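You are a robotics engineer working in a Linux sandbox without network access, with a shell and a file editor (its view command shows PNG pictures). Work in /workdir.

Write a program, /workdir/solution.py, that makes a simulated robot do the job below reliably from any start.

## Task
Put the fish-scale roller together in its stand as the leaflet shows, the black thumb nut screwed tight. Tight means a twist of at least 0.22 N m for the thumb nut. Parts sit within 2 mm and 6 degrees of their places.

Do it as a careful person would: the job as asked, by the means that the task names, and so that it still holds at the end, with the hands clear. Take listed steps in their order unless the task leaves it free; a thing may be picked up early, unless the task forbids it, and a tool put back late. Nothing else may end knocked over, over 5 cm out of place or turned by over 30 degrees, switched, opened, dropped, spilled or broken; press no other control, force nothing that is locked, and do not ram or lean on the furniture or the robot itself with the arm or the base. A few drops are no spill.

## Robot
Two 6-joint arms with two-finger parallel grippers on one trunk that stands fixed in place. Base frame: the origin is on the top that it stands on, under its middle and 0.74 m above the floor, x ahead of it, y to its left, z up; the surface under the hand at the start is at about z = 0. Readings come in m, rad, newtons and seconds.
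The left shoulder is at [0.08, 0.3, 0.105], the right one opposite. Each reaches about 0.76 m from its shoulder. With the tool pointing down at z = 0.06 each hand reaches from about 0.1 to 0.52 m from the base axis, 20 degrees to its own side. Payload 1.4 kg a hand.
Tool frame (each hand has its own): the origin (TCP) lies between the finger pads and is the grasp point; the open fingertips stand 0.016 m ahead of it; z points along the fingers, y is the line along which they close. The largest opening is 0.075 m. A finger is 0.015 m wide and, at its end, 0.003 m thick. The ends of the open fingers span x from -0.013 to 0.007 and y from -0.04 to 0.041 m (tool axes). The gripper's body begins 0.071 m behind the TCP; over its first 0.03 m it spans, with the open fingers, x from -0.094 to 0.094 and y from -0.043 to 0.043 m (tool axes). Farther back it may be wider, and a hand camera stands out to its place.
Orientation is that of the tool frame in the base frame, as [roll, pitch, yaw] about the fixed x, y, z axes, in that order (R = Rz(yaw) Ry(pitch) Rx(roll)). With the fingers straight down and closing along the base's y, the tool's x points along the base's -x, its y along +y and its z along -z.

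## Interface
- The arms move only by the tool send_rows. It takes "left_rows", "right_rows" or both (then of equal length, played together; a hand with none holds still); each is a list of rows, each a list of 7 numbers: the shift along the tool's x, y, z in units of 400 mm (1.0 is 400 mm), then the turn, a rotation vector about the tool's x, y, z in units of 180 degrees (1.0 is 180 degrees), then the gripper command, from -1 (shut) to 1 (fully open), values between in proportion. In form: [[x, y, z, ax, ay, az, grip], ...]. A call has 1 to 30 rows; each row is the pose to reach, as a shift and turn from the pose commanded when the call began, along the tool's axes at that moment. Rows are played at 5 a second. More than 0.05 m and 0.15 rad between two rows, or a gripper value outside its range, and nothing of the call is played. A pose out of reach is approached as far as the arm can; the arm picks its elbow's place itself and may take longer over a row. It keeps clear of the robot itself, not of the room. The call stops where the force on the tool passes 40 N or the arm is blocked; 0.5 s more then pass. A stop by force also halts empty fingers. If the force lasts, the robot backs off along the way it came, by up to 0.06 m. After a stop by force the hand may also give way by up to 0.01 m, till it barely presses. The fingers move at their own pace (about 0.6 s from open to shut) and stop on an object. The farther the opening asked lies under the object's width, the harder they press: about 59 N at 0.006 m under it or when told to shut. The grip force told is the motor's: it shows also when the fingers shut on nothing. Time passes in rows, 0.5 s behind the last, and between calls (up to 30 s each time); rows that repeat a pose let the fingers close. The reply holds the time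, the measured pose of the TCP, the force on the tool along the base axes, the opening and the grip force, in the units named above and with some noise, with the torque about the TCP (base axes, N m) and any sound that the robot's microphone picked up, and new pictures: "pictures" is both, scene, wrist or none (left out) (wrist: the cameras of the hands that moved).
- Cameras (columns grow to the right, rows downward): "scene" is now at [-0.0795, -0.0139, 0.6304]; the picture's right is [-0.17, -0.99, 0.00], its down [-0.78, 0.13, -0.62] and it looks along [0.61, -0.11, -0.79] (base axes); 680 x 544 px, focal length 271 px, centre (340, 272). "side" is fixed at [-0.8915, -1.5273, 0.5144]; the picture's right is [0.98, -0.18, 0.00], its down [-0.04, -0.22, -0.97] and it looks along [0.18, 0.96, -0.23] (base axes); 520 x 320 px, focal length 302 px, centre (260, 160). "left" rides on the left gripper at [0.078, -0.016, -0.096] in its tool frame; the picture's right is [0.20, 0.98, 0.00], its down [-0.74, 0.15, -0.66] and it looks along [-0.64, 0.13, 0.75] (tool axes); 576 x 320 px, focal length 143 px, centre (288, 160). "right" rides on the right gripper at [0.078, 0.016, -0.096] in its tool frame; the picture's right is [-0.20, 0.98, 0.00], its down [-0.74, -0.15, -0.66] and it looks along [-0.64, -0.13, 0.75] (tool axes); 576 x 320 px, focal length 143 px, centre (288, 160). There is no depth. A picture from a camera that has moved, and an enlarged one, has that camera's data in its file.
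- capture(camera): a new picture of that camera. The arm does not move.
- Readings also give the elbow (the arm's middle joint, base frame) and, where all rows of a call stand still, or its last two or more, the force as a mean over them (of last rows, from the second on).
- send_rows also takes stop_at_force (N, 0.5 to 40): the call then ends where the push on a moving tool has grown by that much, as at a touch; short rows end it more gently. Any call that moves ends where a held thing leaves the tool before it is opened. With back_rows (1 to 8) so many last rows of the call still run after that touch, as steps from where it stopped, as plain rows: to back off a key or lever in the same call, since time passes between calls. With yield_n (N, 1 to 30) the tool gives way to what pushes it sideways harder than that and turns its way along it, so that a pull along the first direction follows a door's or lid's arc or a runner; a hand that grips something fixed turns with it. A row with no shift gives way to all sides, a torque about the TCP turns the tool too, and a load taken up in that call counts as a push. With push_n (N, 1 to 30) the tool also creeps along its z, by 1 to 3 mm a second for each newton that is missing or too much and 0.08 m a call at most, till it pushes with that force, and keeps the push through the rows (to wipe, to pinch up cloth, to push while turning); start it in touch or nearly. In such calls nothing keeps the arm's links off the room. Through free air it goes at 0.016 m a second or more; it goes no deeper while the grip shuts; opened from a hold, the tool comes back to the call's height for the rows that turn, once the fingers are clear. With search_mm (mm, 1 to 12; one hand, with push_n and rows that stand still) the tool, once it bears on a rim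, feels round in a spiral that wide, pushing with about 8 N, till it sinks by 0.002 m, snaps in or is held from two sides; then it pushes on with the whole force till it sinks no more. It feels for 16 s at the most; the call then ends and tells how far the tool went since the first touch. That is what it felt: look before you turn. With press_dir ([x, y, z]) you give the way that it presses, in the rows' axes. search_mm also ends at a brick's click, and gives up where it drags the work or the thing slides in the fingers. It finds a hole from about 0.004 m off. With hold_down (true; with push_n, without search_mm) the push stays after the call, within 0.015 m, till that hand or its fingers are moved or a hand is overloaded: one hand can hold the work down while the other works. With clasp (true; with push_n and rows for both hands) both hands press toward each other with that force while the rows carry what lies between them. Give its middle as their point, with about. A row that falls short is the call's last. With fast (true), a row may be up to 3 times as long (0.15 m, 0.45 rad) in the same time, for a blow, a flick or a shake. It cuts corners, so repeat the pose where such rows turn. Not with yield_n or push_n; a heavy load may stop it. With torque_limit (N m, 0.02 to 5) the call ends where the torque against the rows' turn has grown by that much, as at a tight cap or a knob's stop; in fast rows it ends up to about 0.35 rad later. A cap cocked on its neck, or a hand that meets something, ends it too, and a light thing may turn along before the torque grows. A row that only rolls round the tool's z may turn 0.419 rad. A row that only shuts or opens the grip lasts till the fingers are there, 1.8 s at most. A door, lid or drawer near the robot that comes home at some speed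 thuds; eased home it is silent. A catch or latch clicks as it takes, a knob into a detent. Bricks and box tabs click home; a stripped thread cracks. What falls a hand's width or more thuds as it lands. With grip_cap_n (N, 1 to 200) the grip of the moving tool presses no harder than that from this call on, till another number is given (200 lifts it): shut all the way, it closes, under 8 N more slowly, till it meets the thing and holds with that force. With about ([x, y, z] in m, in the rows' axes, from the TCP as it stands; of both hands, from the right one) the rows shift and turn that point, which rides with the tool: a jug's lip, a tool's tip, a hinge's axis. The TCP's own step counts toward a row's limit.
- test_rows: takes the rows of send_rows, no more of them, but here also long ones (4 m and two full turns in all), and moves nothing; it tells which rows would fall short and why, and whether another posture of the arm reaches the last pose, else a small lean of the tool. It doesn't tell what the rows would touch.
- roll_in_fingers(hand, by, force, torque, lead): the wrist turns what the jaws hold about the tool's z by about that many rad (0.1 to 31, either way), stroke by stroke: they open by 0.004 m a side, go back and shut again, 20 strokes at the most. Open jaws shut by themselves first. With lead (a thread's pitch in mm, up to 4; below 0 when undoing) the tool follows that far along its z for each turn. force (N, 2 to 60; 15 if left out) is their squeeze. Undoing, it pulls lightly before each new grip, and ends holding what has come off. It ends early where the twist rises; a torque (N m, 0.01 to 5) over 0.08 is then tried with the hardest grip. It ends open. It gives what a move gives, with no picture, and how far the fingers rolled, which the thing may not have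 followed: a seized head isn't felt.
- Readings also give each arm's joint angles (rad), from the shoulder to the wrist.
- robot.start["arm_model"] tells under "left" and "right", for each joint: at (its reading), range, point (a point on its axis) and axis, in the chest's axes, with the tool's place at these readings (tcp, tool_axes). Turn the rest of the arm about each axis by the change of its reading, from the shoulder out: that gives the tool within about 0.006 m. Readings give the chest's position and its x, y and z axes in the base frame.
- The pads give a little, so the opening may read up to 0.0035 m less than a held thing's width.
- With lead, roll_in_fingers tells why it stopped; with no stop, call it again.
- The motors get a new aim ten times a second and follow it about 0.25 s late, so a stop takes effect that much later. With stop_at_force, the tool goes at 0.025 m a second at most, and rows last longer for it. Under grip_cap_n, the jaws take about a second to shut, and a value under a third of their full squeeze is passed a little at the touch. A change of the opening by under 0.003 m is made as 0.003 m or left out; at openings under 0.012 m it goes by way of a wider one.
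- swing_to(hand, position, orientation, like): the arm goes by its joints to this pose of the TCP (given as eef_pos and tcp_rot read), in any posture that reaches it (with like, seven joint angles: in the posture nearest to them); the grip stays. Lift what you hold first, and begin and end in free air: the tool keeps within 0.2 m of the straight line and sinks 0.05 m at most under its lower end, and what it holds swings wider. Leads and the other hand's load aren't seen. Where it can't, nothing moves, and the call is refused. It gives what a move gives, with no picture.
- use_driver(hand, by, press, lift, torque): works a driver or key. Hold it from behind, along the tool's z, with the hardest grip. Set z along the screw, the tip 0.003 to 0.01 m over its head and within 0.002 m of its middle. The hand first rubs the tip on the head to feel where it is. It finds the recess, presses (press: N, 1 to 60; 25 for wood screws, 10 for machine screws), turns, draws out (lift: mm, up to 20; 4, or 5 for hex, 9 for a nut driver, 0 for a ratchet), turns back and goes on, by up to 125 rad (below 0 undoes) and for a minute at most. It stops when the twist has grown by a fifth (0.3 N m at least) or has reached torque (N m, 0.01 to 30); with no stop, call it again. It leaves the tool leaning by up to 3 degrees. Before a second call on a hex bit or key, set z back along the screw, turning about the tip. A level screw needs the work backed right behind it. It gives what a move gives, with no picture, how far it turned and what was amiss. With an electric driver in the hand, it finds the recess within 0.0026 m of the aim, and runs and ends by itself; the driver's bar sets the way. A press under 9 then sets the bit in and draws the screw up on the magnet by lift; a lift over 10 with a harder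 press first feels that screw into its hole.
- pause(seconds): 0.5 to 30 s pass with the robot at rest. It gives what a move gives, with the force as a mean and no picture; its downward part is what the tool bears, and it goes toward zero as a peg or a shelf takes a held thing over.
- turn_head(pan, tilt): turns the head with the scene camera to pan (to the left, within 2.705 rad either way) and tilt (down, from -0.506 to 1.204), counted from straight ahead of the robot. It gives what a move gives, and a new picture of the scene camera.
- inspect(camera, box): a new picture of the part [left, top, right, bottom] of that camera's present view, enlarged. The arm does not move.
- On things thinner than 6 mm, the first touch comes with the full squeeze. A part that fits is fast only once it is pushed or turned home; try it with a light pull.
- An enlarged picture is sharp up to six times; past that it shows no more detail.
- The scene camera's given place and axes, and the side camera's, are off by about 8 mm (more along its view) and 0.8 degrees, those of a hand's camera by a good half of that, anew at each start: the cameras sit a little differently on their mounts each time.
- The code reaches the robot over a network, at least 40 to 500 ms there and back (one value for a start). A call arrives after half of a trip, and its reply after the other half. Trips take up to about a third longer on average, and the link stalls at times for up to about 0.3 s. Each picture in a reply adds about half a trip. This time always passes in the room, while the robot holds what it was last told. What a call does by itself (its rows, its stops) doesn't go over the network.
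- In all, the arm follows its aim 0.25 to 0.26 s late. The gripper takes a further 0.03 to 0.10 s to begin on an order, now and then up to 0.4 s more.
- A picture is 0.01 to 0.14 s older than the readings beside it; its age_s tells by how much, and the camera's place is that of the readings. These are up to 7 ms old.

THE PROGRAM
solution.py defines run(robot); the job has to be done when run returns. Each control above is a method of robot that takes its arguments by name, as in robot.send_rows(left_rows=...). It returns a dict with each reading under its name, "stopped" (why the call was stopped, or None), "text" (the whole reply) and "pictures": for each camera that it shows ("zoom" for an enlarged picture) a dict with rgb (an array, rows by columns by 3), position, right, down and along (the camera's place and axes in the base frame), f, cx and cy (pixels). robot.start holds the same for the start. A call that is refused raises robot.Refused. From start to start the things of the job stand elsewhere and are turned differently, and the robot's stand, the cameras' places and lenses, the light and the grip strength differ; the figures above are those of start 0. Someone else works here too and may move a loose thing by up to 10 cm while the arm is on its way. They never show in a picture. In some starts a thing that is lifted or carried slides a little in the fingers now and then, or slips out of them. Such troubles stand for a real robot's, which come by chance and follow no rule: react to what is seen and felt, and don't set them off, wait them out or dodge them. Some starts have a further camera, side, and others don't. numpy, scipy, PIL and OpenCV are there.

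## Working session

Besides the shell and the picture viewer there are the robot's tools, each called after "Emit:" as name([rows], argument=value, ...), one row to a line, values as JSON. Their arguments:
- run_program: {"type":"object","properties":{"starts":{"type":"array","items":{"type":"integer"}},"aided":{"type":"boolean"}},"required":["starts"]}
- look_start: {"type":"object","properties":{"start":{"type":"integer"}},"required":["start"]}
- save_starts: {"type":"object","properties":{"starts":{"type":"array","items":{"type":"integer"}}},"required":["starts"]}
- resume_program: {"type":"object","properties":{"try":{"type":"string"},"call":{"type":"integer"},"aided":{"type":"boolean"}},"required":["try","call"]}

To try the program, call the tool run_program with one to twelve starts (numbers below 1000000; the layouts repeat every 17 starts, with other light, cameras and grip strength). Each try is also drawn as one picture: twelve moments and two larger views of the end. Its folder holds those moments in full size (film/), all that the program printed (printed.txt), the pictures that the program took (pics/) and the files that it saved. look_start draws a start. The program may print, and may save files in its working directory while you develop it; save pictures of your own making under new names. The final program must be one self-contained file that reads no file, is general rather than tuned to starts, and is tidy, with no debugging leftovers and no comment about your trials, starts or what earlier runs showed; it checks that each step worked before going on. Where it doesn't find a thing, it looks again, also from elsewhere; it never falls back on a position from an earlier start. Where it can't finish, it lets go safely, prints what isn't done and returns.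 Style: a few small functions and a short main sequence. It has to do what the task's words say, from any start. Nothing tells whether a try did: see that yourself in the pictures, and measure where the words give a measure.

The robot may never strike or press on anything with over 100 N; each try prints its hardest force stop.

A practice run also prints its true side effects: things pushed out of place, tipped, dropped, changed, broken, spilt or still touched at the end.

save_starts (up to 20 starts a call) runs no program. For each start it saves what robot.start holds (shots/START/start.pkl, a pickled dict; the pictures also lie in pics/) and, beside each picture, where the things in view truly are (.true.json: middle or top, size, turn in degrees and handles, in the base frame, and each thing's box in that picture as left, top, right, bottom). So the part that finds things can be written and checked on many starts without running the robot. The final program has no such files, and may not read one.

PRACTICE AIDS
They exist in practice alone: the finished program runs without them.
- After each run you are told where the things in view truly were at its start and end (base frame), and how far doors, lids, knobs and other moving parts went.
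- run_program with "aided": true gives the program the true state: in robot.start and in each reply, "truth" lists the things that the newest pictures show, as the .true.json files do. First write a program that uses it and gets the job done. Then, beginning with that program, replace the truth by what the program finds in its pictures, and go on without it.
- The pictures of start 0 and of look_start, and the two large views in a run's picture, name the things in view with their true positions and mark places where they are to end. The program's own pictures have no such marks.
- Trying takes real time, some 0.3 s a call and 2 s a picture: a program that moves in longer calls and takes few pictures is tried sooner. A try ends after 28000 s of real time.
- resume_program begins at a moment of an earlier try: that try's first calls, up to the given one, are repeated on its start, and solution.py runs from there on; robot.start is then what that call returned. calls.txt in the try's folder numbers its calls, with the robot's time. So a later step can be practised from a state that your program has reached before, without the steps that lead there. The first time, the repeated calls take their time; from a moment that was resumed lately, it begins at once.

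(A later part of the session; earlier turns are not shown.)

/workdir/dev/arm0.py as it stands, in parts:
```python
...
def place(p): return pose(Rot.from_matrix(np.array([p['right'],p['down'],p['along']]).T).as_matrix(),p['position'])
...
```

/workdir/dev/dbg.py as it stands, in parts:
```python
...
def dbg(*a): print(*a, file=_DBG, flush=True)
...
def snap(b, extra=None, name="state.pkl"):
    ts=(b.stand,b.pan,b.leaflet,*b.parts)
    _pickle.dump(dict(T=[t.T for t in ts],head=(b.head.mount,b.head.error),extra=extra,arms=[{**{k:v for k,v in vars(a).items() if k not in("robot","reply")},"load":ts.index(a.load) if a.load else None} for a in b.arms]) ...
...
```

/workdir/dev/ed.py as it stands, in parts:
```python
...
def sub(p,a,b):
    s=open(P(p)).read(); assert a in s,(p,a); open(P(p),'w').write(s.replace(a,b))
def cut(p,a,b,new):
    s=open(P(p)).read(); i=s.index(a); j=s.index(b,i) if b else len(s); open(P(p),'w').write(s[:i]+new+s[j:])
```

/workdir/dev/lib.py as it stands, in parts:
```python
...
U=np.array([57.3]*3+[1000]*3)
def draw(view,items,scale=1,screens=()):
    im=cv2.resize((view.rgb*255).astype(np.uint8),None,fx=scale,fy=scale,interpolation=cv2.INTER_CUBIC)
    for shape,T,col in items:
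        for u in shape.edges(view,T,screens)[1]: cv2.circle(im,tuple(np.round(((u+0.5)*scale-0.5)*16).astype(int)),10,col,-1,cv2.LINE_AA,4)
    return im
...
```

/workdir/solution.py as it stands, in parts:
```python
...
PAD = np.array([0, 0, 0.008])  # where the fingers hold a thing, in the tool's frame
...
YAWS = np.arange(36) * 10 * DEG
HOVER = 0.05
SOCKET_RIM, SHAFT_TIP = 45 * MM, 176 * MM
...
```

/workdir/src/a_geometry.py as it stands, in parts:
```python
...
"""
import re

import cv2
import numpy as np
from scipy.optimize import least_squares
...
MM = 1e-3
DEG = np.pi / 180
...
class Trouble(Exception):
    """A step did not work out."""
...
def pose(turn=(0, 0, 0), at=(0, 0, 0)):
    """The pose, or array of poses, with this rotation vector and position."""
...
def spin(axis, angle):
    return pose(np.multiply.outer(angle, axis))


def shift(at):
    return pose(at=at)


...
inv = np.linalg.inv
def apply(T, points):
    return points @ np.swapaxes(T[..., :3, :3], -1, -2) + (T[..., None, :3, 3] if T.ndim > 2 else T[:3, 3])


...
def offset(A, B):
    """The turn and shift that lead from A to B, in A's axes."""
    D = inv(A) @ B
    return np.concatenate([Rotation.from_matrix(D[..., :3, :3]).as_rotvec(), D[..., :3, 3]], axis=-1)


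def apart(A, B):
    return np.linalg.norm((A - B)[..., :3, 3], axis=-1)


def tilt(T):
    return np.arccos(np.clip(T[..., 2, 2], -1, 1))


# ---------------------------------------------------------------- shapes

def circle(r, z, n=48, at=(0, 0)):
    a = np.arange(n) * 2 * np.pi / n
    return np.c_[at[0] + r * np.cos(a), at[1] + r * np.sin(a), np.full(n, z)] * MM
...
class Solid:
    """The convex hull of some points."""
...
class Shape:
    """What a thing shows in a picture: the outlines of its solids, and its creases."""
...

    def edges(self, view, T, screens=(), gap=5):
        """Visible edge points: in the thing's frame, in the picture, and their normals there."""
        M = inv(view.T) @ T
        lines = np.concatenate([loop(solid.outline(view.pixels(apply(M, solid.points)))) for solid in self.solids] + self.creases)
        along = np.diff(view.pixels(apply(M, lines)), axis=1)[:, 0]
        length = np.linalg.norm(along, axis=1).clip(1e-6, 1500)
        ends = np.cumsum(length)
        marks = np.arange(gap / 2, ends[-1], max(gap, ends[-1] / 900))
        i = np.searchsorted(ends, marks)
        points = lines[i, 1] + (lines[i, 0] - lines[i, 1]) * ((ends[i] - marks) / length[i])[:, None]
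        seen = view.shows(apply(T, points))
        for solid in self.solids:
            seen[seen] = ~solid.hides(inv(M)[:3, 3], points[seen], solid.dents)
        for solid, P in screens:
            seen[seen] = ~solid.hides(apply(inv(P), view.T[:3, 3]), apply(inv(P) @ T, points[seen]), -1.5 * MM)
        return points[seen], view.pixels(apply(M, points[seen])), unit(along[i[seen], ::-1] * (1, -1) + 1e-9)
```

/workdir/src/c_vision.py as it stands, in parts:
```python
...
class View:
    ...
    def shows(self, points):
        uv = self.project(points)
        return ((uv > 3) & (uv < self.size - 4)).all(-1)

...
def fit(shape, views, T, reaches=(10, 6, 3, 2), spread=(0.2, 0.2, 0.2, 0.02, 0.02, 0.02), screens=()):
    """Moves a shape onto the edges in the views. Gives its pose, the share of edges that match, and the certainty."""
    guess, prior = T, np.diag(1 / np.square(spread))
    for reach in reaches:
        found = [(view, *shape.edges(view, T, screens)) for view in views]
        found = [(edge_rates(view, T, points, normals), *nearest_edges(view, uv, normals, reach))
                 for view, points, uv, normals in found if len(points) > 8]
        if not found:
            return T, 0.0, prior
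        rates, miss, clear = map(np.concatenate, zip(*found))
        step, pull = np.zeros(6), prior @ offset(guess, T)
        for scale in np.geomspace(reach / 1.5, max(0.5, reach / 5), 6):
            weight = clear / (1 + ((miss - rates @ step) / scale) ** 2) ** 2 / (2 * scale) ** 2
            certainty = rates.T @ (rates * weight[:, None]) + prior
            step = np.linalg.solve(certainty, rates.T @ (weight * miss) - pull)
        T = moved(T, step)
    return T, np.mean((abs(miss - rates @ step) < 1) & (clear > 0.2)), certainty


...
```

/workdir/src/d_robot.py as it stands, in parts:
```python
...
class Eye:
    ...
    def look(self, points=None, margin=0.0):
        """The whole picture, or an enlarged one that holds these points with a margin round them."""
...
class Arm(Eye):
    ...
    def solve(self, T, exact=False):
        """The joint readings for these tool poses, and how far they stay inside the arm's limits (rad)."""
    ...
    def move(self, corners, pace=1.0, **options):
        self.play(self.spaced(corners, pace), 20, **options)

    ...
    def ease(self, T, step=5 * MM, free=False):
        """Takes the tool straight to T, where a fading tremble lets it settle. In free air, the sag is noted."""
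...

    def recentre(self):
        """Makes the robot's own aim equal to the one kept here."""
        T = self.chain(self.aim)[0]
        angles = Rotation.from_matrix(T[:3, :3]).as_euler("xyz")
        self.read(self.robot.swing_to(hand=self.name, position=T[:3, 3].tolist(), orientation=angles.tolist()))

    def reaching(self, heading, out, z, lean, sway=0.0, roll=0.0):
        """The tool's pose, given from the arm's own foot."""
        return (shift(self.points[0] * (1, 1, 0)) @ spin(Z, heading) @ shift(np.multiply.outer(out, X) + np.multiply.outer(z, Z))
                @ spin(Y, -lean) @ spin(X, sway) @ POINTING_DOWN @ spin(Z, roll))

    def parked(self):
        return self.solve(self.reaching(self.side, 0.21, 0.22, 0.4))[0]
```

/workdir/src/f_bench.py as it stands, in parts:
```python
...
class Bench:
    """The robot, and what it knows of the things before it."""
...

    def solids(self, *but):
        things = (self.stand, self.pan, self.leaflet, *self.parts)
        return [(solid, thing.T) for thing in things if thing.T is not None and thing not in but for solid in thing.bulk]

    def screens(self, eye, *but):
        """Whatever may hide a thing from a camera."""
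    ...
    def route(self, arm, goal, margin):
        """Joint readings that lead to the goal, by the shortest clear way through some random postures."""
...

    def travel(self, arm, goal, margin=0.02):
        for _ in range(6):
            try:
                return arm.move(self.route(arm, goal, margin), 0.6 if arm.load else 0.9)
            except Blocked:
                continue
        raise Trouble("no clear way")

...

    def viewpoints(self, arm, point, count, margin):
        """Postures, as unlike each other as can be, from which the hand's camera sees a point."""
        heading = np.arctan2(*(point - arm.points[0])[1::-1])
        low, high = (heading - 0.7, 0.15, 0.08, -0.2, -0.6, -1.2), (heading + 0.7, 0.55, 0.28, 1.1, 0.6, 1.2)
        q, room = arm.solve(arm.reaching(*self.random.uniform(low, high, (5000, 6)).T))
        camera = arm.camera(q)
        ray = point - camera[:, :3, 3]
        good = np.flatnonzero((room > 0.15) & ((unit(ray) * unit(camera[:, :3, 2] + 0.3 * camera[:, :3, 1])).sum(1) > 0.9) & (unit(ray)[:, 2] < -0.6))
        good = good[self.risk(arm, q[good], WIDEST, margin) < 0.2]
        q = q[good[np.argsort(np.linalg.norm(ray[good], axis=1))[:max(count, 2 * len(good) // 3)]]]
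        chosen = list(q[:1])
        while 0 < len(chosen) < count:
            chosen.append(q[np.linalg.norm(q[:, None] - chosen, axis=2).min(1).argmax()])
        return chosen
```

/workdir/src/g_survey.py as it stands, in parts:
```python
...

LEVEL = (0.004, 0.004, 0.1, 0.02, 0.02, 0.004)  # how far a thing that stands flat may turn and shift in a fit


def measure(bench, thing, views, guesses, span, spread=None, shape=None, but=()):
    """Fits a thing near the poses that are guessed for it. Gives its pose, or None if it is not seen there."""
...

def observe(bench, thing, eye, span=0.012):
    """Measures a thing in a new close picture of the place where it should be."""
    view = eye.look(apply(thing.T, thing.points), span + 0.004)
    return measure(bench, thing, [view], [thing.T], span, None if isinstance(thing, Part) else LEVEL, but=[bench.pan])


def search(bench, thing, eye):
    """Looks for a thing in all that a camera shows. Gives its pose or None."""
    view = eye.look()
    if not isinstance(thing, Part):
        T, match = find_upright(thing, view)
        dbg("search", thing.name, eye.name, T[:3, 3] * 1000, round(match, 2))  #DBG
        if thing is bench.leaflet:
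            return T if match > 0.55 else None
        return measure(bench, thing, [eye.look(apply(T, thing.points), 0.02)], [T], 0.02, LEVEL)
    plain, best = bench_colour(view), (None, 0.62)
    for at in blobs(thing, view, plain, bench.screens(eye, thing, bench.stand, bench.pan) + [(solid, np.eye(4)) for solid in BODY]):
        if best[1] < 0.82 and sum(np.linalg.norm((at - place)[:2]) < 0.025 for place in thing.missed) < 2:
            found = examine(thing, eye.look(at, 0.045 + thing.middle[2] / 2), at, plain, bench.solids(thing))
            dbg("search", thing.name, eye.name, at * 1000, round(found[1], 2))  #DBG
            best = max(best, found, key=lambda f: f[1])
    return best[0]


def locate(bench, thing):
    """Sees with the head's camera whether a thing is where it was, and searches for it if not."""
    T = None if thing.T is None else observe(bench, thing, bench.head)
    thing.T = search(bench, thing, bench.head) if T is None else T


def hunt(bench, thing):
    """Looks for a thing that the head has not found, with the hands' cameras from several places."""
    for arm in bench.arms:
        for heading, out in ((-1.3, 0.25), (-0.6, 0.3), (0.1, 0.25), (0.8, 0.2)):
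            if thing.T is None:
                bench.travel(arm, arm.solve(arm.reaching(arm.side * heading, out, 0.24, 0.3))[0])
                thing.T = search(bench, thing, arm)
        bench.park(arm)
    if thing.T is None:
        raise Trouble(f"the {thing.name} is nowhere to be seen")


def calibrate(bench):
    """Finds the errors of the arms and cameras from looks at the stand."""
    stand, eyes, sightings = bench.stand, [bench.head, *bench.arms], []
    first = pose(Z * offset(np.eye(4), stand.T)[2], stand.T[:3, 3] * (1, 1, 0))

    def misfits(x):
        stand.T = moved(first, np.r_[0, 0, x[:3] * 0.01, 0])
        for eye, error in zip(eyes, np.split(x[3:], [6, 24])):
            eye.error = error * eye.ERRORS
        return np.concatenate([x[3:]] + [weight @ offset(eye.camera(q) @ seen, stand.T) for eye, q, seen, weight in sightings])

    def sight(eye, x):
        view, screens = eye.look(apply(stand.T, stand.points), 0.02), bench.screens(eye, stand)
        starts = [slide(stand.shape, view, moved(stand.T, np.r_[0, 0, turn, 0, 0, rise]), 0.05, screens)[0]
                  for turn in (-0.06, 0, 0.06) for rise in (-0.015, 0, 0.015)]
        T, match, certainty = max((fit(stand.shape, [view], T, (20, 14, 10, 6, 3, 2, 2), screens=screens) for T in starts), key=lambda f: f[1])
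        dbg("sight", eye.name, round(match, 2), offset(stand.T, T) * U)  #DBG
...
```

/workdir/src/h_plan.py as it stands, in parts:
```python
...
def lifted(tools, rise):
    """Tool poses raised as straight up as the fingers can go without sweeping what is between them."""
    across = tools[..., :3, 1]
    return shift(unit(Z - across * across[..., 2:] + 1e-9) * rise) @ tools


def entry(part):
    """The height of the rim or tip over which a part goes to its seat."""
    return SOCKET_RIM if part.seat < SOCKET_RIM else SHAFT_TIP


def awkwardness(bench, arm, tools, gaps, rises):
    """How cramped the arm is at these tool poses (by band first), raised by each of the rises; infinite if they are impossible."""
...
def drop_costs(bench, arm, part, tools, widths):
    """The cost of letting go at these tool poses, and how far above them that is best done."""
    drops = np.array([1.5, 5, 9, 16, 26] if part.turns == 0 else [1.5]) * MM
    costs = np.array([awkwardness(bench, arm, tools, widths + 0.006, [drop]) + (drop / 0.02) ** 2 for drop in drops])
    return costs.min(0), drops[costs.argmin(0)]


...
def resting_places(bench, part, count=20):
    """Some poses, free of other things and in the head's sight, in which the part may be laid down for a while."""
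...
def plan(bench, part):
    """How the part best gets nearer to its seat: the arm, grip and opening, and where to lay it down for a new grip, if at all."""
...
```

```bash
cd /workdir; cat src/h_plan.py src/i_handling.py; cat dev/e8.py dev/dbg.py dev/mk.sh dev/ed.py dev/v.py
```

```text
# ---------------------------------------------------------------- choosing grips

PAD = np.array([0, 0, 0.008])  # where the fingers hold a thing, in the tool's frame
LEANS = np.r_[-150:-50:10, -50:50:5, 50:141:10] * DEG
YAWS = np.arange(36) * 10 * DEG
HOVER = 0.05
SOCKET_RIM, SHAFT_TIP = 45 * MM, 176 * MM


def grips(part):
    """Every way to hold a part, as the tool's pose in its frame, by band, lean and yaw."""
    return shift(np.outer(part.bands[:, 1], Z))[:, None, None] @ spin(Z, YAWS) @ spin(Y, -LEANS)[:, None] @ POINTING_DOWN @ shift(-PAD)


def lifted(tools, rise):
    """Tool poses raised as straight up as the fingers can go without sweeping what is between them."""
    across = tools[..., :3, 1]
    return shift(unit(Z - across * across[..., 2:] + 1e-9) * rise) @ tools


def entry(part):
    """The height of the rim or tip over which a part goes to its seat."""
    return SOCKET_RIM if part.seat < SOCKET_RIM else SHAFT_TIP


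def awkwardness(bench, arm, tools, gaps, rises):
    """How cramped the arm is at these tool poses (by band first), raised by each of the rises; infinite if they are impossible."""
    cost = np.where(abs(tools[..., 2, 1]) < 0.7, 0, np.inf)
    for rise in rises:
        q, room = arm.solve(lifted(tools, rise))
        cost += np.where(room > 0.05, np.exp(-room.clip(0) / 0.06), np.inf)
        for band, gap in enumerate(gaps):
            possible = np.isfinite(cost[band])
            if possible.any():
                risk = bench.risk(arm, q[band][possible], min(gap, WIDEST))
                cost[band][possible] += np.where(risk < 4, risk + 5 * (risk - 1).clip(0), np.inf)
    return cost


def pick_costs(bench, arm, part):
    """The cost of each grip on the part where it lies, and how wide the fingers best open for it."""
    rooms = np.array([0.024, 0.012])
    costs = np.array([awkwardness(bench, arm, part.T @ grips(part), part.bands[:, 0] + room, (0, HOVER)) for room in rooms])
    return costs.min(0) + 0.3 * np.arange(len(part.bands))[:, None, None], part.bands[:, :1, None] + rooms[costs.argmin(0)]


def drop_costs(bench, arm, part, tools, widths):
    """The cost of letting go at these tool poses, and how far above them that is best done."""
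    drops = np.array([1.5, 5, 9, 16, 26] if part.turns == 0 else [1.5]) * MM
    costs = np.array([awkwardness(bench, arm, tools, widths + 0.006, [drop]) + (drop / 0.02) ** 2 for drop in drops])
    return costs.min(0), drops[costs.argmin(0)]


def seat_costs(bench, arm, part):
    """The cost of each grip for bringing the part to its seat, turned there as suits best."""
    tools = bench.stand.T @ shift(Z * part.seat) @ grips(part)
    cost = drop_costs(bench, arm, part, tools, part.bands[:, 0])[0]
    cost += awkwardness(bench, arm, tools, part.bands[:, 0] + 0.02, [entry(part) - part.seat + 0.02])
    cost += np.where(LEANS > -0.2, (15 if part is bench.parts[-1] else 0.5) * (LEANS - 0.3) ** 2, np.inf)[:, None]
    folds = 4 if part.turns == 4 else len(YAWS)
    return np.tile(cost.reshape(*cost.shape[:2], folds, -1).min(2), folds)


def resting_places(bench, part, count=20):
    """Some poses, free of other things and in the head's sight, in which the part may be laid down for a while."""
    solids = [(solid, T) for solid, T in bench.solids(part) if solid is not bench.pan.bulk[0]] + [(solid, np.eye(4)) for solid in BODY]
    eye, found = bench.head.camera()[:3, 3], []
    for x, y, way in bench.random.uniform((0.15, -0.33, -np.pi), (0.48, 0.48, np.pi), (1500, 3)):
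        lean = bench.random.choice({0: [0, 0, 0, 25], 4: [99], 8: [0, 0, 0, 25, 110]}[part.turns]) * DEG
        T = shift([x, y, 0]) @ spin(Z, way / 2 if part.turns == 4 else way) @ spin(Y, lean) @ shift(-Z * part.height / 2)
        in_pan = bench.pan.bulk[0].distance(apply(inv(bench.pan.T), np.array([x, y, 0.004]))) < 0.01
        T[2, 3] += 0.008 * in_pan - apply(T, part.points)[:, 2].min()
        axis = apply(T, np.outer(np.linspace(0, part.height, 9), Z))
        if all(solid.distance(apply(inv(P), axis)).min() > part.width / 2 + 0.018
               and not solid.hides(apply(inv(P), eye), apply(inv(P), axis), -0.02).any() for solid, P in solids):
            found.append(T)
        if len(found) == count:
            break
    return found


def plan(bench, part):
    """How the part best gets nearer to its seat: the arm, grip and opening, and where to lay it down for a new grip, if at all."""
    upside_down = part.turns == 0 and part.T[:3, 2] @ (0.4, 0, 1) < 0
    here = part.T @ pose(X * np.pi, Z * part.height) if upside_down else part.T
    part.T = None
    seats = np.array([seat_costs(bench, arm, part) for arm in bench.arms])

    def picks_at(T):
        part.T = T
        return np.swapaxes([pick_costs(bench, arm, part) for arm in bench.arms], 0, 1)

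    picks, openings = picks_at(here)
    options = [(picks + seats, None)]
    for rest in resting_places(bench, part) if options[0][0].min() > 2.5 else []:
        there = picks_at(rest)[0]
        onward = min((there + seats).min(), 20 + 5 * tilt(rest))
        options.append((picks + there.min(3, keepdims=True) + onward + 1, rest))
    cost, rest = min(options, key=lambda option: option[0].min())
    best, part.T = np.unravel_index(cost.argmin(), cost.shape), here
    dbg("plan", part.name, f"{bench.arms[best[0]].name} {cost.min():.2f} pick {picks[best]:.2f} band {best[1]} lean {LEANS[best[2]] / DEG:.0f} open {openings[best]:.3f} tilt {tilt(here) / DEG:.0f}", "" if rest is None else (rest[:3, 3] * 1000).round())  #DBG
    if np.isinf(cost.min()):
        raise Trouble(f"no hand can take the {part.name} where it lies")
    return bench.arms[best[0]], grips(part)[best[1:]], openings[best], rest


# ---------------------------------------------------------------- picking and placing

def check_hold(bench, arm):
    """Measures how the part sits in the fingers. Gives the picture, which also shows what lies just under it."""
    part, T = arm.load, arm.tool() @ arm.hold
    view = arm.look(apply(T, np.r_[part.points, [Z * -0.018]]), 0.005)
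    T = measure(bench, part, [view], T, 0.006) if arm.gap > 0.004 else None
    if T is None:
        raise Trouble(f"the {part.name} is not in the fingers")
    arm.hold = inv(arm.tool()) @ T
    return view


def pick(bench, arm, part, grip, width, opening):
    bench.travel(arm, arm.solve(shift(Z * HOVER) @ part.T @ grip)[0])
    arm.opening = min(opening, WIDEST)
    for rise in (0.025, 0, 0, 0):
        T = measure(bench, part, [arm.look(apply(part.T, part.points), 0.015)], part.T, 0.012)
        if T is None:
            raise Trouble(f"the {part.name} is not where it was")
        part.T = T
        if np.linalg.norm(offset(part.T @ grip, arm.tool())[3:]) < 1.5 * MM:
            break
        arm.ease(shift(Z * rise) @ part.T @ grip, free=rise > 0)
    arm.grip(0)
    dbg("  gripped", arm.gap, width, arm.force, arm.reply[arm.name + "_grasp_force"])  #DBG
    arm.load, arm.hold, part.T = part, inv(arm.tool()) @ part.T, None
    arm.ease(shift(Z * HOVER) @ arm.tool(), free=True)
    check_hold(bench, arm)


def squared_up(T, seat, turns):
    """The seat's pose, turned about its axis as near to T as the part's shape allows."""
    D = inv(seat) @ T
    yaw = np.arctan2(D[1, 0] - D[0, 1], D[0, 0] + D[1, 1])
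    return seat @ spin(Z, np.round(yaw / (np.pi / 2)) * np.pi / 2 if turns == 4 else yaw)


def find_seat(bench, arm, part, close):
    """Measures where the part has to go: by the stand for the handle, else by the roller as far as it is built."""
    built, handle, stand = bench.parts[:bench.parts.index(part)], bench.parts[0], bench.stand
    if not built:
        T = measure(bench, stand, [arm.look(apply(stand.T, stand.points[-4:]), 0.01), arm.look(apply(stand.T, Z * SOCKET_RIM), 0.03)], stand.T, 0.015)
        if T is None:
            raise Trouble("the stand is not where it was")
        stand.T = T
        return T @ shift(Z * part.seat)
    shape = Shape([Solid(solid.points + Z * (p.seat - handle.seat)) for p in built for solid in p.shape.solids],
                  [lines + Z * (p.seat - handle.seat) for p in built for lines in p.shape.creases[:1]])
    view = arm.look(apply(handle.T, np.outer((0.07, 0.145), Z)), 0.03)
    T = measure(bench, handle, [view, close], handle.T, 0.008, (0.02, 0.02, 0.02, 0.003, 0.003, 0.003), shape, built)
    if T is None:
        raise Trouble("the roller is not where it was")
    for p in built:
        p.T = T @ shift(Z * (p.seat - handle.seat))
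    return T @ shift(Z * (part.seat - handle.seat))


def carry_over(bench, arm):
    """Brings the held part above its seat."""
    part = arm.load
    turns = spin(Z, YAWS[::9] if part.turns == 4 else YAWS)
    tools, rise = (bench.stand.T @ shift(Z * part.seat) @ turns @ inv(arm.hold))[None], entry(part) - part.seat + 0.02
    cost = drop_costs(bench, arm, part, tools, np.array([arm.gap]))[0] + awkwardness(bench, arm, tools, [arm.gap + 0.02], [rise])
    q = arm.solve(shift(Z * rise) @ tools[0])[0]
    cost = cost[0] + 0.1 * np.square(q - arm.SQUARE)[:, 4:].sum(1)
    if np.isinf(cost.min()):
        raise Trouble(f"the {part.name} cannot be put in as it is held")
    bench.travel(arm, q[cost.argmin()])


def line_up(bench, arm, gap):
    """Centres the held part over its seat, this far above the entry. Gives the seat's pose."""
    part = arm.load
    for _ in range(5):
        seat = find_seat(bench, arm, part, check_hold(bench, arm))
        T = arm.tool() @ arm.hold
        seat = squared_up(T, seat, part.turns)
        over = seat @ shift(Z * (entry(part) - part.seat + gap))
        miss = offset(over, T)
        dbg("  line up", miss * U, arm.force)  #DBG
        if np.linalg.norm(miss[3:5]) < 1.5 * MM and abs(miss[5]) < 3 * MM and np.linalg.norm(miss[:3]) < 2 * DEG:
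            break
        arm.ease(over @ inv(arm.hold), free=True)
    return seat


def let_go(arm, rise):
    arm.load.T, arm.load = arm.tool() @ arm.hold, None
    arm.grip(arm.gap + 0.02)
    arm.ease(shift(Z * rise) @ arm.tool(), step=0.008, free=True)


def lower(bench, arm, seat, rises):
    """Lowers the held part along the seat's axis, stage by stage. Tells whether nothing held it up."""
    for rise in rises:
        arm.ease(seat @ shift(Z * rise) @ inv(arm.hold), 2.5 * MM)
        T = arm.tool() @ arm.hold
        T = measure(bench, arm.load, [arm.look(apply(T, arm.load.points), 0.008)], T, 0.006, (0.1, 0.1, 0.002, 0.004, 0.004, 0.004))
        if T is None:
            return False
        miss = offset(seat @ shift(Z * rise), T)
        dbg("  lower", round(rise, 4), (miss * U).round(1), arm.force)  #DBG
        if miss[5] > 4 * MM or np.linalg.norm(miss[3:5]) > 5 * MM or np.linalg.norm(miss[:2]) > 4 * DEG:
            return False
    return True


def insert(bench, arm):
    part = arm.load
    top = entry(part) - part.seat
    for _ in range(4):
        seat = line_up(bench, arm, 0.008)
        drop = drop_costs(bench, arm, part, (seat @ inv(arm.hold))[None, None], np.array([arm.gap]))[1].item()
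        if lower(bench, arm, seat, [rise for rise in (top - 0.009, top - 0.022) if rise > drop + 0.004] + [drop]):
            return let_go(arm, SHAFT_TIP + 0.025 - arm.tool()[2, 3])
        arm.ease(seat @ shift(Z * (top + 0.01)) @ inv(arm.hold))
    raise Trouble(f"the {part.name} does not go in")


def begin(robot):
    b=Bench(robot)
    for a in b.arms:
        a.recentre(); a.move([a.solve(a.reaching(0,0.3,0.22,0.4))[0],a.solve(a.reaching(0,0.21,0.22,0.4))[0],a.parked()])
    for t in (b.stand,b.pan,b.leaflet,b.parts[0]): locate(b,t)
    calibrate(b)
    for t in (b.pan,b.leaflet,*b.parts): t.T=None; locate(b,t)
    return b
def run(robot):
    b=begin(robot)
    try:
      for p in b.parts:
        locate(b,p)
        cost,arm,*how=plan(b,p)
        for a in b.arms:
            if a is not arm: b.park(a)
        pick(b,arm,p,*how); carry_over(b,arm)
        if p.turns==8: snap(b,line_up(b,arm,.008)); return
        insert(b,arm); b.park(arm)
    except Trouble as e: print('trouble',p.name,e)
import pickle as _pickle
np.set_printoptions(precision=2, suppress=True, linewidth=190)
_DBG = open("dbg.txt", "w")
U = np.array([57.3] * 3 + [1000] * 3)
def dbg(*a): print(*a, file=_DBG, flush=True)
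import os as _os, time as _time
_os.makedirs("m", exist_ok=True); _N=[0]; _T0=_time.time()
def keep(view, shape, T, screens, name):
    _N[0]+=1; p=dict(view.picture); p["rgb"]=cv2.imencode(".jpg",np.asarray(p["rgb"]),[1,98])[1]
    with open("views.pkl","ab") as f: _pickle.dump(dict(n=_N[0],p=p,C=view.T,T=T,name=name,eye=view.eye.name,depth=view.depth,uv=(shape.edges(view,T,screens)[1]+.5)*p["f"]/view.f-.5,screens=[(s.points,P) for s,P in screens],
        tool=view.eye.tool() if view.eye.q is not None else None,gap=getattr(view.eye,"gap",0)),f)
    return f"#{_N[0]} t{_time.time()-_T0:.0f}"
def snap(b, extra=None, name="state.pkl"):
    ts=(b.stand,b.pan,b.leaflet,*b.parts)
    _pickle.dump(dict(T=[t.T for t in ts],head=(b.head.mount,b.head.error),extra=extra,arms=[{**{k:v for k,v in vars(a).items() if k not in("robot","reply")},"load":ts.index(a.load) if a.load else None} for a in b.arms]),open(name,"wb"))
def unsnap(robot, path):
    D=_pickle.load(open("/workdir/runs/"+path,"rb")); st=robot.start; robot.start=_pickle.load(open("/workdir/shots/0/start.pkl","rb")); b=Bench(robot); robot.start=st
    ts=(b.stand,b.pan,b.leaflet,*b.parts); b.head.mount,b.head.error=D["head"]; b.head.f=robot.capture(camera="scene")["pictures"]["scene"]["f"]
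    for t,T in zip(ts,D["T"]): t.T=T
    for a,d in zip(b.arms,D["arms"]): vars(a).update(d); a.load=None if d["load"] is None else ts[d["load"]]
    return b,D["extra"]
#!/bin/bash
# usage: mk.sh [experiment.py]  -> debug build of solution.py
cd /workdir; cat src/a_*.py dev/dbg.py src/[b-z]_*.py ${1:+dev/$1} > solution.py; python3 -m py_compile solution.py && wc -l solution.py
import glob
def P(p): return glob.glob('/workdir/src/'+p+'_*.py')[0]
def sub(p,a,b):
    s=open(P(p)).read(); assert a in s,(p,a); open(P(p),'w').write(s.replace(a,b))
def cut(p,a,b,new):
    s=open(P(p)).read(); i=s.index(a); j=s.index(b,i) if b else len(s); open(P(p),'w').write(s[:i]+new+s[j:])
# v.py run n n n...  -> pics/a.png of logged views
from lib import *
def views(run):
    f=open(glob.glob(f'/workdir/runs/{run}')[-1]+'/views.pkl','rb'); out={}
    while True:
        try: d=pickle.load(f)
        except Exception: return out
        out[d['n']]=d
def view(d): return View(dict(d['p'],rgb=cv2.imdecode(d['p']['rgb'],1)),d['C'],None,d.get('depth',1))
if __name__=='__main__':
    ims=[]
    for a in sys.argv[1:]:
        if not a.isdigit(): V=views(a); continue
        d=V[int(a)]; im=np.uint8((cv2.imdecode(d['p']['rgb'],1)/255)**.75*255)
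        for u in d['uv'][::2]: cv2.circle(im,tuple(np.round(u*16).astype(int)),12,(255,0,0),-1,cv2.LINE_AA,4)
        if im.shape[0]>400: im=cv2.resize(im,(400,320),interpolation=cv2.INTER_AREA)
        else: im=im[:,88:488].copy()
        cv2.putText(im,a,(3,15),0,.5,(255,255,0)); ims.append(im)
    save(ims,'a',min(4,len(ims)))
```

View /workdir/start0/pics/000_scene.png

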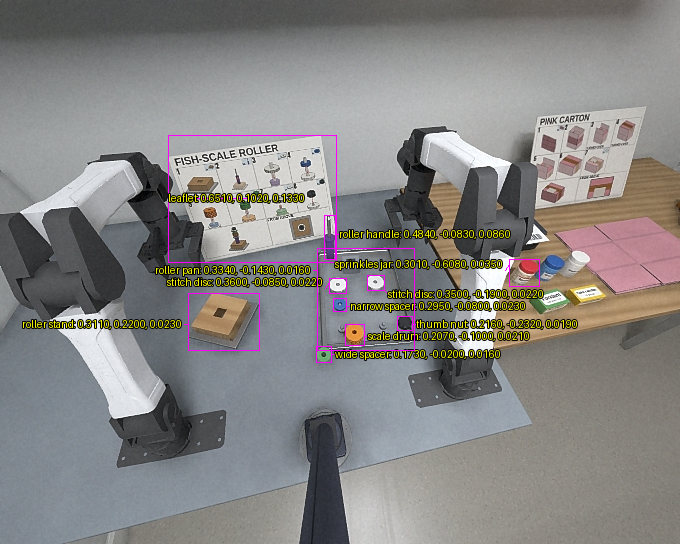

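```bash
cd /workdir; cat > src/i_handling.py <<'EOF'
# ---------------------------------------------------------------- picking and placing

def squared_up(T, seat, turns=0):
    """The seat's pose, turned about its axis as near to T as the part's shape allows."""
    D = inv(seat) @ T
    yaw = np.arctan2(D[1, 0] - D[0, 1], D[0, 0] + D[1, 1])
    return seat @ spin(Z, np.round(yaw / (np.pi / 2)) * np.pi / 2 if turns == 4 else yaw)


def check_hold(bench, arm):
    """Measures how the part sits in the fingers. Gives the picture, which also shows what lies just under it."""
    part, pads = arm.load, arm.tool() @ shift(PAD)
    turns = spin(Z, np.radians([0, -30, 30] if part.turns == 4 else [0]))
    for slips in ([0], [0, -15, 15, -30, 30, -50, 50]) if arm.holding() else ():
        guesses = [pads @ spin(Y, slip * DEG) @ shift(-PAD) @ arm.hold @ turn for slip in slips for turn in turns]
        view = arm.look(apply(np.array(guesses), np.r_[part.points, [Z * -0.018]]).reshape(-1, 3), 0.005)
        T = measure(bench, part, [view], guesses, 0.005 + 0.001 * len(slips))
        if T is not None:
            arm.hold = inv(arm.tool()) @ T
            return view
    raise Trouble(f"the {part.name} is not seen in the fingers")


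def spot(bench, arm, part):
    """Measures a part with the hand's camera, and looks round for it if it is not in its place."""
    T = observe(bench, part, arm)
    if T is None:
        part.missed.append(apply(part.T, part.middle))
        T = search(bench, part, arm)
    part.T = T
    if T is None:
        raise Trouble(f"the {part.name} is not where it was")


def reach_for(bench, arm, part, grip, opening):
    """Puts the open fingers round the part. Tells whether it lay near enough to where the grip was planned."""
    planned = part.T
    bench.travel(arm, arm.solve(lifted(planned @ grip, HOVER))[0], opening=opening)
    for rise in (0.025, 0, 0, 0):
        spot(bench, arm, part)
        tool = squared_up(planned, part.T) @ grip
        if apart(tool, planned @ grip) > 0.02 or tilt(inv(planned) @ part.T) > 12 * DEG:
            return False
        if apart(tool, arm.tool()) < 1.5 * MM:
            break
        arm.ease(lifted(tool, rise), free=rise > 0)
    return True


def lift(bench, arm):
    """Raises the hand clear of the bench, or of the shaft if it is there."""
    at = apply(inv(bench.stand.T) @ arm.tool(), PAD)
    if np.linalg.norm(at[:2]) < 0.025:
        low = apply(arm.tool() @ arm.hold, arm.load.points)[:, 2].min() - entry(arm.load) if arm.load else at[2] - SHAFT_TIP
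        arm.ease(shift(Z * max(0.02 - low, 0)) @ arm.tool(), 8 * MM, free=True)
    else:
        arm.ease(shift(Z * HOVER) @ arm.tool() if arm.load else lifted(arm.tool(), HOVER), free=True)


def pick(bench, part):
    """Takes the part up. Gives the arm, and where it is to be laid down for a new grip, if at all."""
    for _ in range(4):
        arm, grip, opening, rest = plan(bench, part)
        bench.park(*set(bench.arms) - {arm})
        if reach_for(bench, arm, part, grip, opening):
            arm.grip(0)
            dbg("  gripped", arm.gap, arm.force, arm.reply[arm.name + "_grasp_force"])  #DBG
            arm.load, arm.hold, part.T = part, inv(arm.tool()) @ part.T, None
            lift(bench, arm)
            check_hold(bench, arm)
            return arm, rest
    raise Trouble(f"the {part.name} does not keep still")


def let_go(bench, arm):
    arm.load.T, arm.load = arm.tool() @ arm.hold, None
    arm.grip(arm.gap + 0.02)
    lift(bench, arm)


def best_turn(bench, arm, places, rise):
    """The best tool pose for setting the held part down at one of these places from this far above, or None."""
    tools = (places.reshape(-1, 4, 4) @ inv(arm.hold))[None]
    cost = drop_costs(bench, arm, arm.load, tools, np.array([arm.gap]))[0] + awkwardness(bench, arm, tools, [arm.gap + 0.02], [rise])
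    cost = cost[0] + 0.1 * np.square(arm.solve(tools[0])[0] - arm.SQUARE)[:, 4:].sum(1)
    return tools[0, cost.argmin()] if np.isfinite(cost.min()) else None


def drop_height(bench, arm, tool):
    return drop_costs(bench, arm, arm.load, tool[None, None], np.array([arm.gap]))[1].item()


def put_down(bench, arm, rest=None):
    """Lays the held part down: in the place planned for it, else in any that is free."""
    for places in ([] if rest is None else [rest], resting_places(bench, arm.load)):
        tool = best_turn(bench, arm, np.array(places)[:, None] @ spin(Z, YAWS), HOVER) if places else None
        if tool is not None:
            bench.travel(arm, arm.solve(shift(Z * HOVER) @ tool)[0])
            arm.ease(shift(Z * 0.025) @ tool, free=True)
            arm.ease(shift(Z * drop_height(bench, arm, tool)) @ tool, 2.5 * MM)
            return let_go(bench, arm)
    raise Trouble(f"there is no place to lay the {arm.load.name} down")


def find_seat(bench, arm, part, close):
    """Measures where the part has to go: by the stand for the handle, else by the roller as far as it is built."""
    built, stand = bench.parts[:bench.parts.index(part)], bench.stand
    if built:
        shape = Shape([Solid(solid.points + Z * p.seat) for p in built for solid in p.shape.solids], [p.shape.creases[0] + Z * p.seat for p in built])
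        views = [arm.look(apply(stand.T, np.outer((0.082, 0.157), Z)), 0.03), close]
        T = measure(bench, stand, views, [stand.T], 0.008, (0.02, 0.02, 0.02, 0.003, 0.003, 0.003), shape, built)
        if T is not None:
            T = fit(Shape(shape.solids[2:]), views, T, (5, 3, 2), [0.01, 0.01] + [1e-4] * 4, bench.screens(arm, stand, *built), above=0.15)[0]
    else:
        views = [arm.look(apply(stand.T, stand.points[-4:]), 0.01), arm.look(apply(stand.T, Z * SOCKET_RIM), 0.03)]
        T = measure(bench, stand, views, [stand.T], 0.015)
    if T is None:
        raise Trouble("the roller is not where it was")
    bench.set_roller(T, built)
    return T @ shift(Z * part.seat)


def line_up(bench, arm, gap):
    """Centres the held part over its seat, this far above the entry. Gives the seat's pose."""
    part = arm.load
    for _ in range(5):
        seat = find_seat(bench, arm, part, check_hold(bench, arm))
        T = arm.tool() @ arm.hold
        seat = squared_up(T, seat, part.turns)
        over = seat @ shift(Z * (entry(part) - part.seat + gap))
        miss = offset(over, T)
        dbg("  line up", miss * U, arm.force)  #DBG
        if np.linalg.norm(miss[3:5]) < 1.5 * MM and abs(miss[5]) < 3 * MM and np.linalg.norm(miss[:3]) < 2 * DEG:
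            break
        arm.ease(over @ inv(arm.hold), free=True)
    return seat


def lower(bench, arm, seat, rises):
    """Lowers the held part along the seat's axis, stage by stage. Tells whether nothing held it up."""
    for rise in rises:
        arm.ease(seat @ shift(Z * rise) @ inv(arm.hold), 2.5 * MM)
        T = arm.tool() @ arm.hold
        T = measure(bench, arm.load, [arm.look(apply(T, arm.load.points), 0.008)], [T], 0.006, (0.1, 0.1, 0.002, 0.004, 0.004, 0.004))
        if T is None:
            return False
        miss = offset(seat @ shift(Z * rise), T)
        dbg("  lower", round(rise, 4), (miss * U).round(1), arm.force)  #DBG
        if miss[5] > 4 * MM or np.linalg.norm(miss[3:5]) > 5 * MM or np.linalg.norm(miss[:2]) > 4 * DEG:
            return False
    return True


def insert(bench, arm):
    """Puts the held part into the socket or onto the shaft, and lets go."""
    part = arm.load
    top = entry(part) - part.seat
    for _ in range(3):
        seat = line_up(bench, arm, 0.008)
        drop = drop_height(bench, arm, seat @ inv(arm.hold))
        if lower(bench, arm, seat, [rise for rise in (top - 0.009, top - 0.022) if rise > drop + 0.004] + [drop]):
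            let_go(bench, arm)
            part.T = seat
            return spot(bench, arm, part)
        lift(bench, arm)
    raise Trouble(f"the {part.name} does not go in")


EOF
cat > src/k_main.py <<'EOF'
# ---------------------------------------------------------------- the job

def get_ready(bench):
    """Finds the large things, and calibrates the robot against the stand."""
    for _ in range(4):
        try:
            look_round(bench, [bench.leaflet, bench.pan, bench.parts[0]])
            return calibrate(bench)
        except Trouble as trouble:
            dbg("TROUBLE", trouble)  #DBG
            last = trouble
    raise last


def advance(bench, part):
    """Brings a part to its seat, or to where it can be gripped better."""
    holders = [(arm, None) for arm in bench.arms if arm.load]
    arm, rest = holders[0] if holders else pick(bench, part)
    rise = entry(part) - part.seat + 0.02
    tool = best_turn(bench, arm, bench.stand.T @ shift(Z * part.seat) @ spin(Z, YAWS[::9] if part.turns == 4 else YAWS), rise)
    if tool is None or rest is not None or arm.load is not part:
        return put_down(bench, arm, rest)
    bench.travel(arm, arm.solve(shift(Z * rise) @ tool)[0])
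    (screw_on if part is bench.parts[-1] else insert)(bench, arm)


def recover(bench, lay_down):
    """Gets the hands free after a step has failed."""
    for arm in bench.arms:
        if not arm.holding():
            arm.load = None
        if not arm.at_rest():
            lift(bench, arm)
        if arm.load and lay_down:
            put_down(bench, arm)


def assemble(bench):
    """Works through the parts in the leaflet's order, looking again and trying anew where a step fails."""
    failures = 0
    for _ in range(30):
        try:
            if failures:
                recover(bench, failures % 2 == 0)
            look_round(bench, [bench.pan, *bench.parts[max(len(bench.built()) - 1, 0):]])
            if bench.built() == bench.parts:
                return
            part = bench.parts[len(bench.built())]
            hunt(bench, part)
            advance(bench, part)
            failures = 0
        except Trouble as trouble:
            dbg("TROUBLE", trouble)  #DBG
            failures += 1
            if failures > 6:
                raise
    raise Trouble("too many tries")


def run(robot):
    bench = Bench(robot)
    try:
        for arm in bench.arms:
            arm.draw_back()
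        get_ready(bench)
        assemble(bench)
    except Trouble as trouble:
        with suppress(Trouble):
            recover(bench, True)
            bench.park(*bench.arms)
        print(f"Not done, as {trouble}:", ", ".join(part.name for part in bench.parts[len(bench.built()):]))
EOF
cat > src/j_screw.py <<'EOF'
def screw_on(bench, arm):
    snap(bench, line_up(bench, arm, 0.012)); raise SystemExit


EOF
cd dev; python3 - <<'EOF'
from ed import *
sub('a','import re\n','import re\nfrom contextlib import suppress\nfrom itertools import takewhile\n')
sub('a','''def tilt(T):
    return np.arccos(np.clip(T[..., 2, 2], -1, 1))
''','''def tilt(T):
    return np.arccos(np.clip(T[..., 2, 2], -1, 1))


def level(T):
    """The pose set flat on the bench."""
    return pose(Z * np.arctan2(T[1, 0], T[0, 0]), T[:3, 3] * (1, 1, 0))
''')
sub('c','screens=()):\n    """Moves a shape onto','screens=(), above=-1):\n    """Moves a shape onto')
sub('c','''        found = [(view, *shape.edges(view, T, screens)) for view in views]
''','''        found = [(view, *shape.edges(view, T, screens, above=above)) for view in views]
''')
sub('a','screens=(), gap=5):','screens=(), gap=5, above=-1):')
sub('a','seen = view.shows(apply(T, points))','seen = view.shows(apply(T, points)) & (points[:, 2] > above)')
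sub('d','''    def parked(self):
        return self.solve(self.reaching(self.side, 0.21, 0.22, 0.4))[0]
''','''    def parked(self):
        return self.solve(self.reaching(self.side, 0.21, 0.22, 0.4))[0]

    def at_rest(self):
        return abs(self.aim - self.parked()).max() < 0.2

    def draw_back(self):
        """Leaves the place where the hand starts: up, back, and out of the head's view."""
        self.recentre()
        self.move([*self.solve(self.reaching(0, np.array([0.3, 0.21]), 0.22, 0.4))[0], self.parked()])
''')
sub('d','''    def recentre(self):''','''    def holding(self):
        return self.load is not None and self.gap > 5 * MM

    def recentre(self):''')
cut('f','    def travel(','    def viewpoints','''    def travel(self, arm, goal, margin=0.02, opening=None):
        if opening:
            arm.grip(opening)
        for _ in range(6):
            with suppress(Blocked):
                return arm.move(self.route(arm, goal, margin), 0.6 if arm.load else 0.9)
        raise Trouble("no clear way")

    def park(self, *arms):
        for arm in arms:
            if not arm.at_rest():
                self.travel(arm, arm.parked())
                arm.recentre()

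''')
sub('f','''    def solids(self, *but):''','''    def built(self):
        """The parts that sit in their places."""
        def seated(part):
            middle = Z * part.height / 2
            return part.T is not None and apart(part.T @ shift(middle), self.stand.T @ shift(middle + Z * part.seat)) < 4 * MM
        return list(takewhile(seated, self.parts))

    def set_roller(self, T, built):
        self.stand.T = T
        for part in built:
            part.T = T @ shift(Z * part.seat)

    def solids(self, *but):''')
cut('g','def observe(','def search(','''def observe(bench, thing, eye, span=0.012):
    """Measures a thing in a new close picture of the place where it should be."""
    view = eye.look(apply(thing.T, thing.points), span + 0.004)
    if isinstance(thing, Part):
        return measure(bench, thing, [view], [thing.T], span, ON_SHAFT if thing in bench.built() else None, but=[bench.pan])
    return measure(bench, thing, [view], [level(thing.T)], span, LEVEL, but=[bench.pan])


''')
sub('g','''may turn and shift in a fit
''','''may turn and shift in a fit
ON_SHAFT = (0.01, 0.01, 0.1, 0.0003, 0.0003, 0.01)
''')
cut('g','def hunt(','def calibrate(','''def hunt(bench, thing):
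    """Looks for a thing that the head has not found, with the hands' cameras from several places."""
    if any(arm.load is thing for arm in bench.arms):
        return
    for arm in bench.arms:
        for heading, out in ((-1.3, 0.25), (-0.6, 0.3), (0.1, 0.25), (0.8, 0.2)):
            if thing.T is None:
                bench.travel(arm, arm.solve(arm.reaching(arm.side * heading, out, 0.24, 0.3))[0])
                thing.T = search(bench, thing, arm)
        bench.park(arm)
    if thing.T is None:
        raise Trouble(f"the {thing.name} is nowhere to be seen")


def look_round(bench, things):
    """Takes the hands out of the way, and sees where the stand and these things are now."""
    bench.park(*bench.arms)
    built = bench.built()
    locate(bench, bench.stand)
    hunt(bench, bench.stand)
    bench.set_roller(bench.stand.T, built)
    for thing in things:
        if all(arm.load is not thing for arm in bench.arms):
            locate(bench, thing)
    dbg("look round", len(bench.built()), *[None if t.T is None else (t.T[:3, 3] * 1000).round() for t in (bench.stand, *things)])  #DBG


''')
EOF
cat s1.py lib.py all.sh
```

```text
from lib import *
import lib,time
lib.dbg=lambda *a:0; load_src('d','e','f','g'); from lib import *
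class Fake:
    def __init__(s,D):
        s.D=D; s.start=D['start']; p=D['p']; big=cv2.resize(p['rgb'],None,fx=6,fy=6,interpolation=cv2.INTER_CUBIC)
        for z in D['Z']:
            k=6*p['f']/z['f']; M=np.array([[k,0,6*p['cx']-.5-k*(z['cx']-.5)],[0,k,6*p['cy']-.5-k*(z['cy']-.5)]])
            im=cv2.imdecode(z['rgb'],1); m=cv2.warpAffine(im[...,0]*0+255,M,big.shape[1::-1])>60
            big[m]=cv2.warpAffine(im,M,big.shape[1::-1],borderMode=cv2.BORDER_REPLICATE)[m]
        s.big=big
    def capture(s,camera): return {'pictures':{'scene':s.D['p']}}
    def inspect(s,camera,box):
        l,t,r,b=box; k=680/(r-l); p=s.D['p']
        im=cv2.resize(s.big[6*t:6*b,6*l:6*r],None,fx=k/6,fy=k/6,interpolation=cv2.INTER_AREA)
        return {'pictures':{'zoom':dict(rgb=im,f=p['f']*k,cx=(p['cx']-l)*k,cy=(p['cy']-t)*k)}}
def tname(n): return {'handle':'roller handle','stand':'roller stand','pan':'roller pan'}.get(n,n.replace('lower ','').replace('upper ',''))
def fake(s):
    D=pickle.load(open(glob.glob(f'/workdir/runs/01[23]_start{s}/log.pkl')[0],'rb')); b=Bench(Fake(D))
    for a in b.arms: a.q=a.aim=a.parked()
    return b
if __name__=='__main__':
  ims=[]
  for s in map(int,sys.argv[1:]):
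    b=fake(s); head=b.head; v=head.look(); t0=time.time()
    tr=lambda n:[t for t in things(s) if t['name']==tname(n)]
    stand=b.stand; T,q0=find_upright(stand,v); z=head.look(T[:3,3]+Z*.03,.09); T,q,_=fit(stand.shape,[z],T,(10,6,3,2))
    S=tpose(tr('stand')[0]); S=min((S@spin(Z,k*np.pi/2) for k in range(4)),key=lambda A:np.linalg.norm(offset(A,T)[:3]))
    head.mount=S@inv(T)@head.mount; v=head.look(); out=f'{s}'; stand.T=S
    for th in(b.pan,b.leaflet):
        th.T,q=find_upright(th,v); o=offset(tpose(tr(th.name)[0]),th.T)*U; out+=f' {q:.2f} {o[2]:.0f}d {np.linalg.norm(o[3:]):.0f}'
    plain=bench_colour(v)
    for p in b.parts:
        out+=' |'; bad=[0]; got=None
        for k,at in enumerate(blobs(p,v,plain,b.screens(head,p,b.stand,b.pan)+[(x,np.eye(4)) for x in BODY])):
            z=head.look(at,.045+p.middle[2]/2); T,q=examine(p,z,at,plain,b.solids(p))
            if T is None: continue
            c=apply(T,Z*p.points[:,2].max()/2); t=min(tr(p.name),key=lambda t:np.linalg.norm(c-t['centre'])); e=np.linalg.norm(c-t['centre'])*1000
            if e<35:
                if got is None and q>.5: out+=f' #{k} {q:.2f} c{stands_out(p,z,T,likeness(z,p.colour,plain)):.1f} e{e:.0f}'+(f' t{tilt(T)/DEG:.0f}/{t["tilt"]}' if abs(tilt(T)/DEG-t["tilt"])>3 else ''); got=T
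            else:
                bad.append(q)
                if q>.45:
                    u=z.project(c).astype(int); h=120
                    im=np.pad(draw(z,[(p.shape,T,(255,0,0))]),((h,h),(h,h),(0,0)))[u[1]:u[1]+2*h,u[0]:u[0]+2*h]; ims.append(cv2.resize(im,(160,160),interpolation=cv2.INTER_AREA))
        p.T=got
        if max(bad)>.35: out+=f' X{max(bad):.2f}'
    print(out.replace('0.','.').replace(' #0',''),flush=True)
    pickle.dump([t.T for t in (b.stand,b.pan,b.leaflet,*b.parts)],open(f'lay{s}.pkl','wb'))
  if ims: save(ims[:24],'a'+sys.argv[1],8)
import pickle,json,sys,glob
from PIL import Image
def load_src(*names):
    for n in names:
        for f in sorted(glob.glob(f'/workdir/src/{n}_*.py')): exec(compile(open(f).read(),f,'exec'),globals())
load_src('a','b','c')
np.set_printoptions(precision=2,suppress=True,linewidth=170)
U=np.array([57.3]*3+[1000]*3)
def draw(view,items,scale=1,screens=()):
    im=cv2.resize((view.rgb*255).astype(np.uint8),None,fx=scale,fy=scale,interpolation=cv2.INTER_CUBIC)
    for shape,T,col in items:
        for u in shape.edges(view,T,screens)[1]: cv2.circle(im,tuple(np.round(((u+0.5)*scale-0.5)*16).astype(int)),10,col,-1,cv2.LINE_AA,4)
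    return im
def save(ims,name='a',cols=2):
    h=max(i.shape[0] for i in ims); w=max(i.shape[1] for i in ims)
    ims=[np.pad(i,((0,h-i.shape[0]),(0,w-i.shape[1]),(0,0))) for i in ims]
    while len(ims)%cols: ims.append(ims[0]*0)
    Image.fromarray(np.vstack([np.hstack(ims[i:i+cols]) for i in range(0,len(ims),cols)])).save(f'/workdir/pics/{name}.png')
def things(s): return json.load(open(f'/workdir/shots/{s}/pics/000_scene.true.json'))['things']
def tpose(t,z=0): return pose(Z*t['yaw']*DEG,[*t['centre'][:2],z])
def hull_lines(shape,view,T):
    M=inv(view.T)@T
    return [view.pixels(apply(M,x)) for x in [loop(s.points[cv2.convexHull(view.pixels(apply(M,s.points)).astype(np.float32),returnPoints=False)[:,0]]) for s in shape.solids]+shape.creases]
def sdist(S,E,n):
    a=S[:,0];d=S[:,1]-a; t=(((E[:,None]-a)*d).sum(2)/(d*d).sum(1).clip(1e-9)).clip(0,1)
    D=E[:,None]-(a+t[...,None]*d); j=(D*D).sum(2).argmin(1); D=D[np.arange(len(E)),j]
    return np.linalg.norm(D,axis=1)*np.sign((D*n).sum(1))
def joint(make,th,ths,items,poses,psig,reaches=(8,5,3,2,2)):
    th=np.array(th,float); th0=th.copy(); P0=[p.copy() for p in poses]; n=len(th); ths=np.array(ths,float); psig=np.array(psig)
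    for reach in reaches:
        rows=[];rs=[];ws=[];gs=[]; sh=make(th); shs=[make(th+0.03*e) for e in np.eye(n)]
        for v,k,scr in items:
            T=poses[k]; P,uv,nn=sh.edges(v,T,scr)
            if len(P)<8: continue
            g=np.argmin([abs(sdist(S,uv,nn)) for S in hull_lines(sh,v,T)],0)
            d,w=nearest_edges(v,uv,nn,reach); Jm=np.zeros((len(d),n+6*len(poses))); Jm[:,n+6*k:n+6*k+6]=edge_rates(v,T,P,nn)
            S0=hull_lines(sh,v,T)
            for i in range(n):
                S=hull_lines(shs[i],v,T)
                for gi in np.unique(g): Jm[g==gi,i]=-(sdist(S[gi],uv[g==gi],nn[g==gi])-sdist(S0[gi],uv[g==gi],nn[g==gi]))/0.03
            rows.append(Jm);rs.append(d);ws.append(w);gs.append(g)
        Jm,d,w,g=map(np.concatenate,(rows,rs,ws,gs)); Pm=np.diag(1/np.square(np.r_[ths,np.tile(psig,len(poses))]))
        x0=np.r_[th-th0,np.concatenate([offset(a,b) for a,b in zip(P0,poses)])]; x=np.zeros(len(x0))
        for sc in np.geomspace(reach/1.5,max(0.5,reach/5),6):
            u=w/(1+((d-Jm@x)/sc)**2)**2/(4*sc*sc); H=Jm.T@(Jm*u[:,None]); x=np.linalg.solve(H+Pm,Jm.T@(u*d)-Pm@x0)
        th+=x[:n]; poses=[moved(p,x[n+6*k:n+6*k+6]) for k,p in enumerate(poses)]
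    r=d-Jm@x
    print('th',th.round(2).tolist(),'\nsd',np.sqrt(np.diag(inv(H+Pm)))[:n].round(2).tolist(),'\ninliers by group',{int(i):round(float(np.mean((abs(r[g==i])<0.7)*(w[g==i]>0.2))),2) for i in np.unique(g)})
    return th,poses
#!/bin/bash
cd /workdir/dev; export OMP_NUM_THREADS=1 OPENBLAS_NUM_THREADS=1
python3 $1 0 1 2 3 4 5 6 7 8 > o1 2>&1 & python3 $1 9 10 11 12 13 14 15 16 > o2 2>&1; wait; cat o1 o2
```

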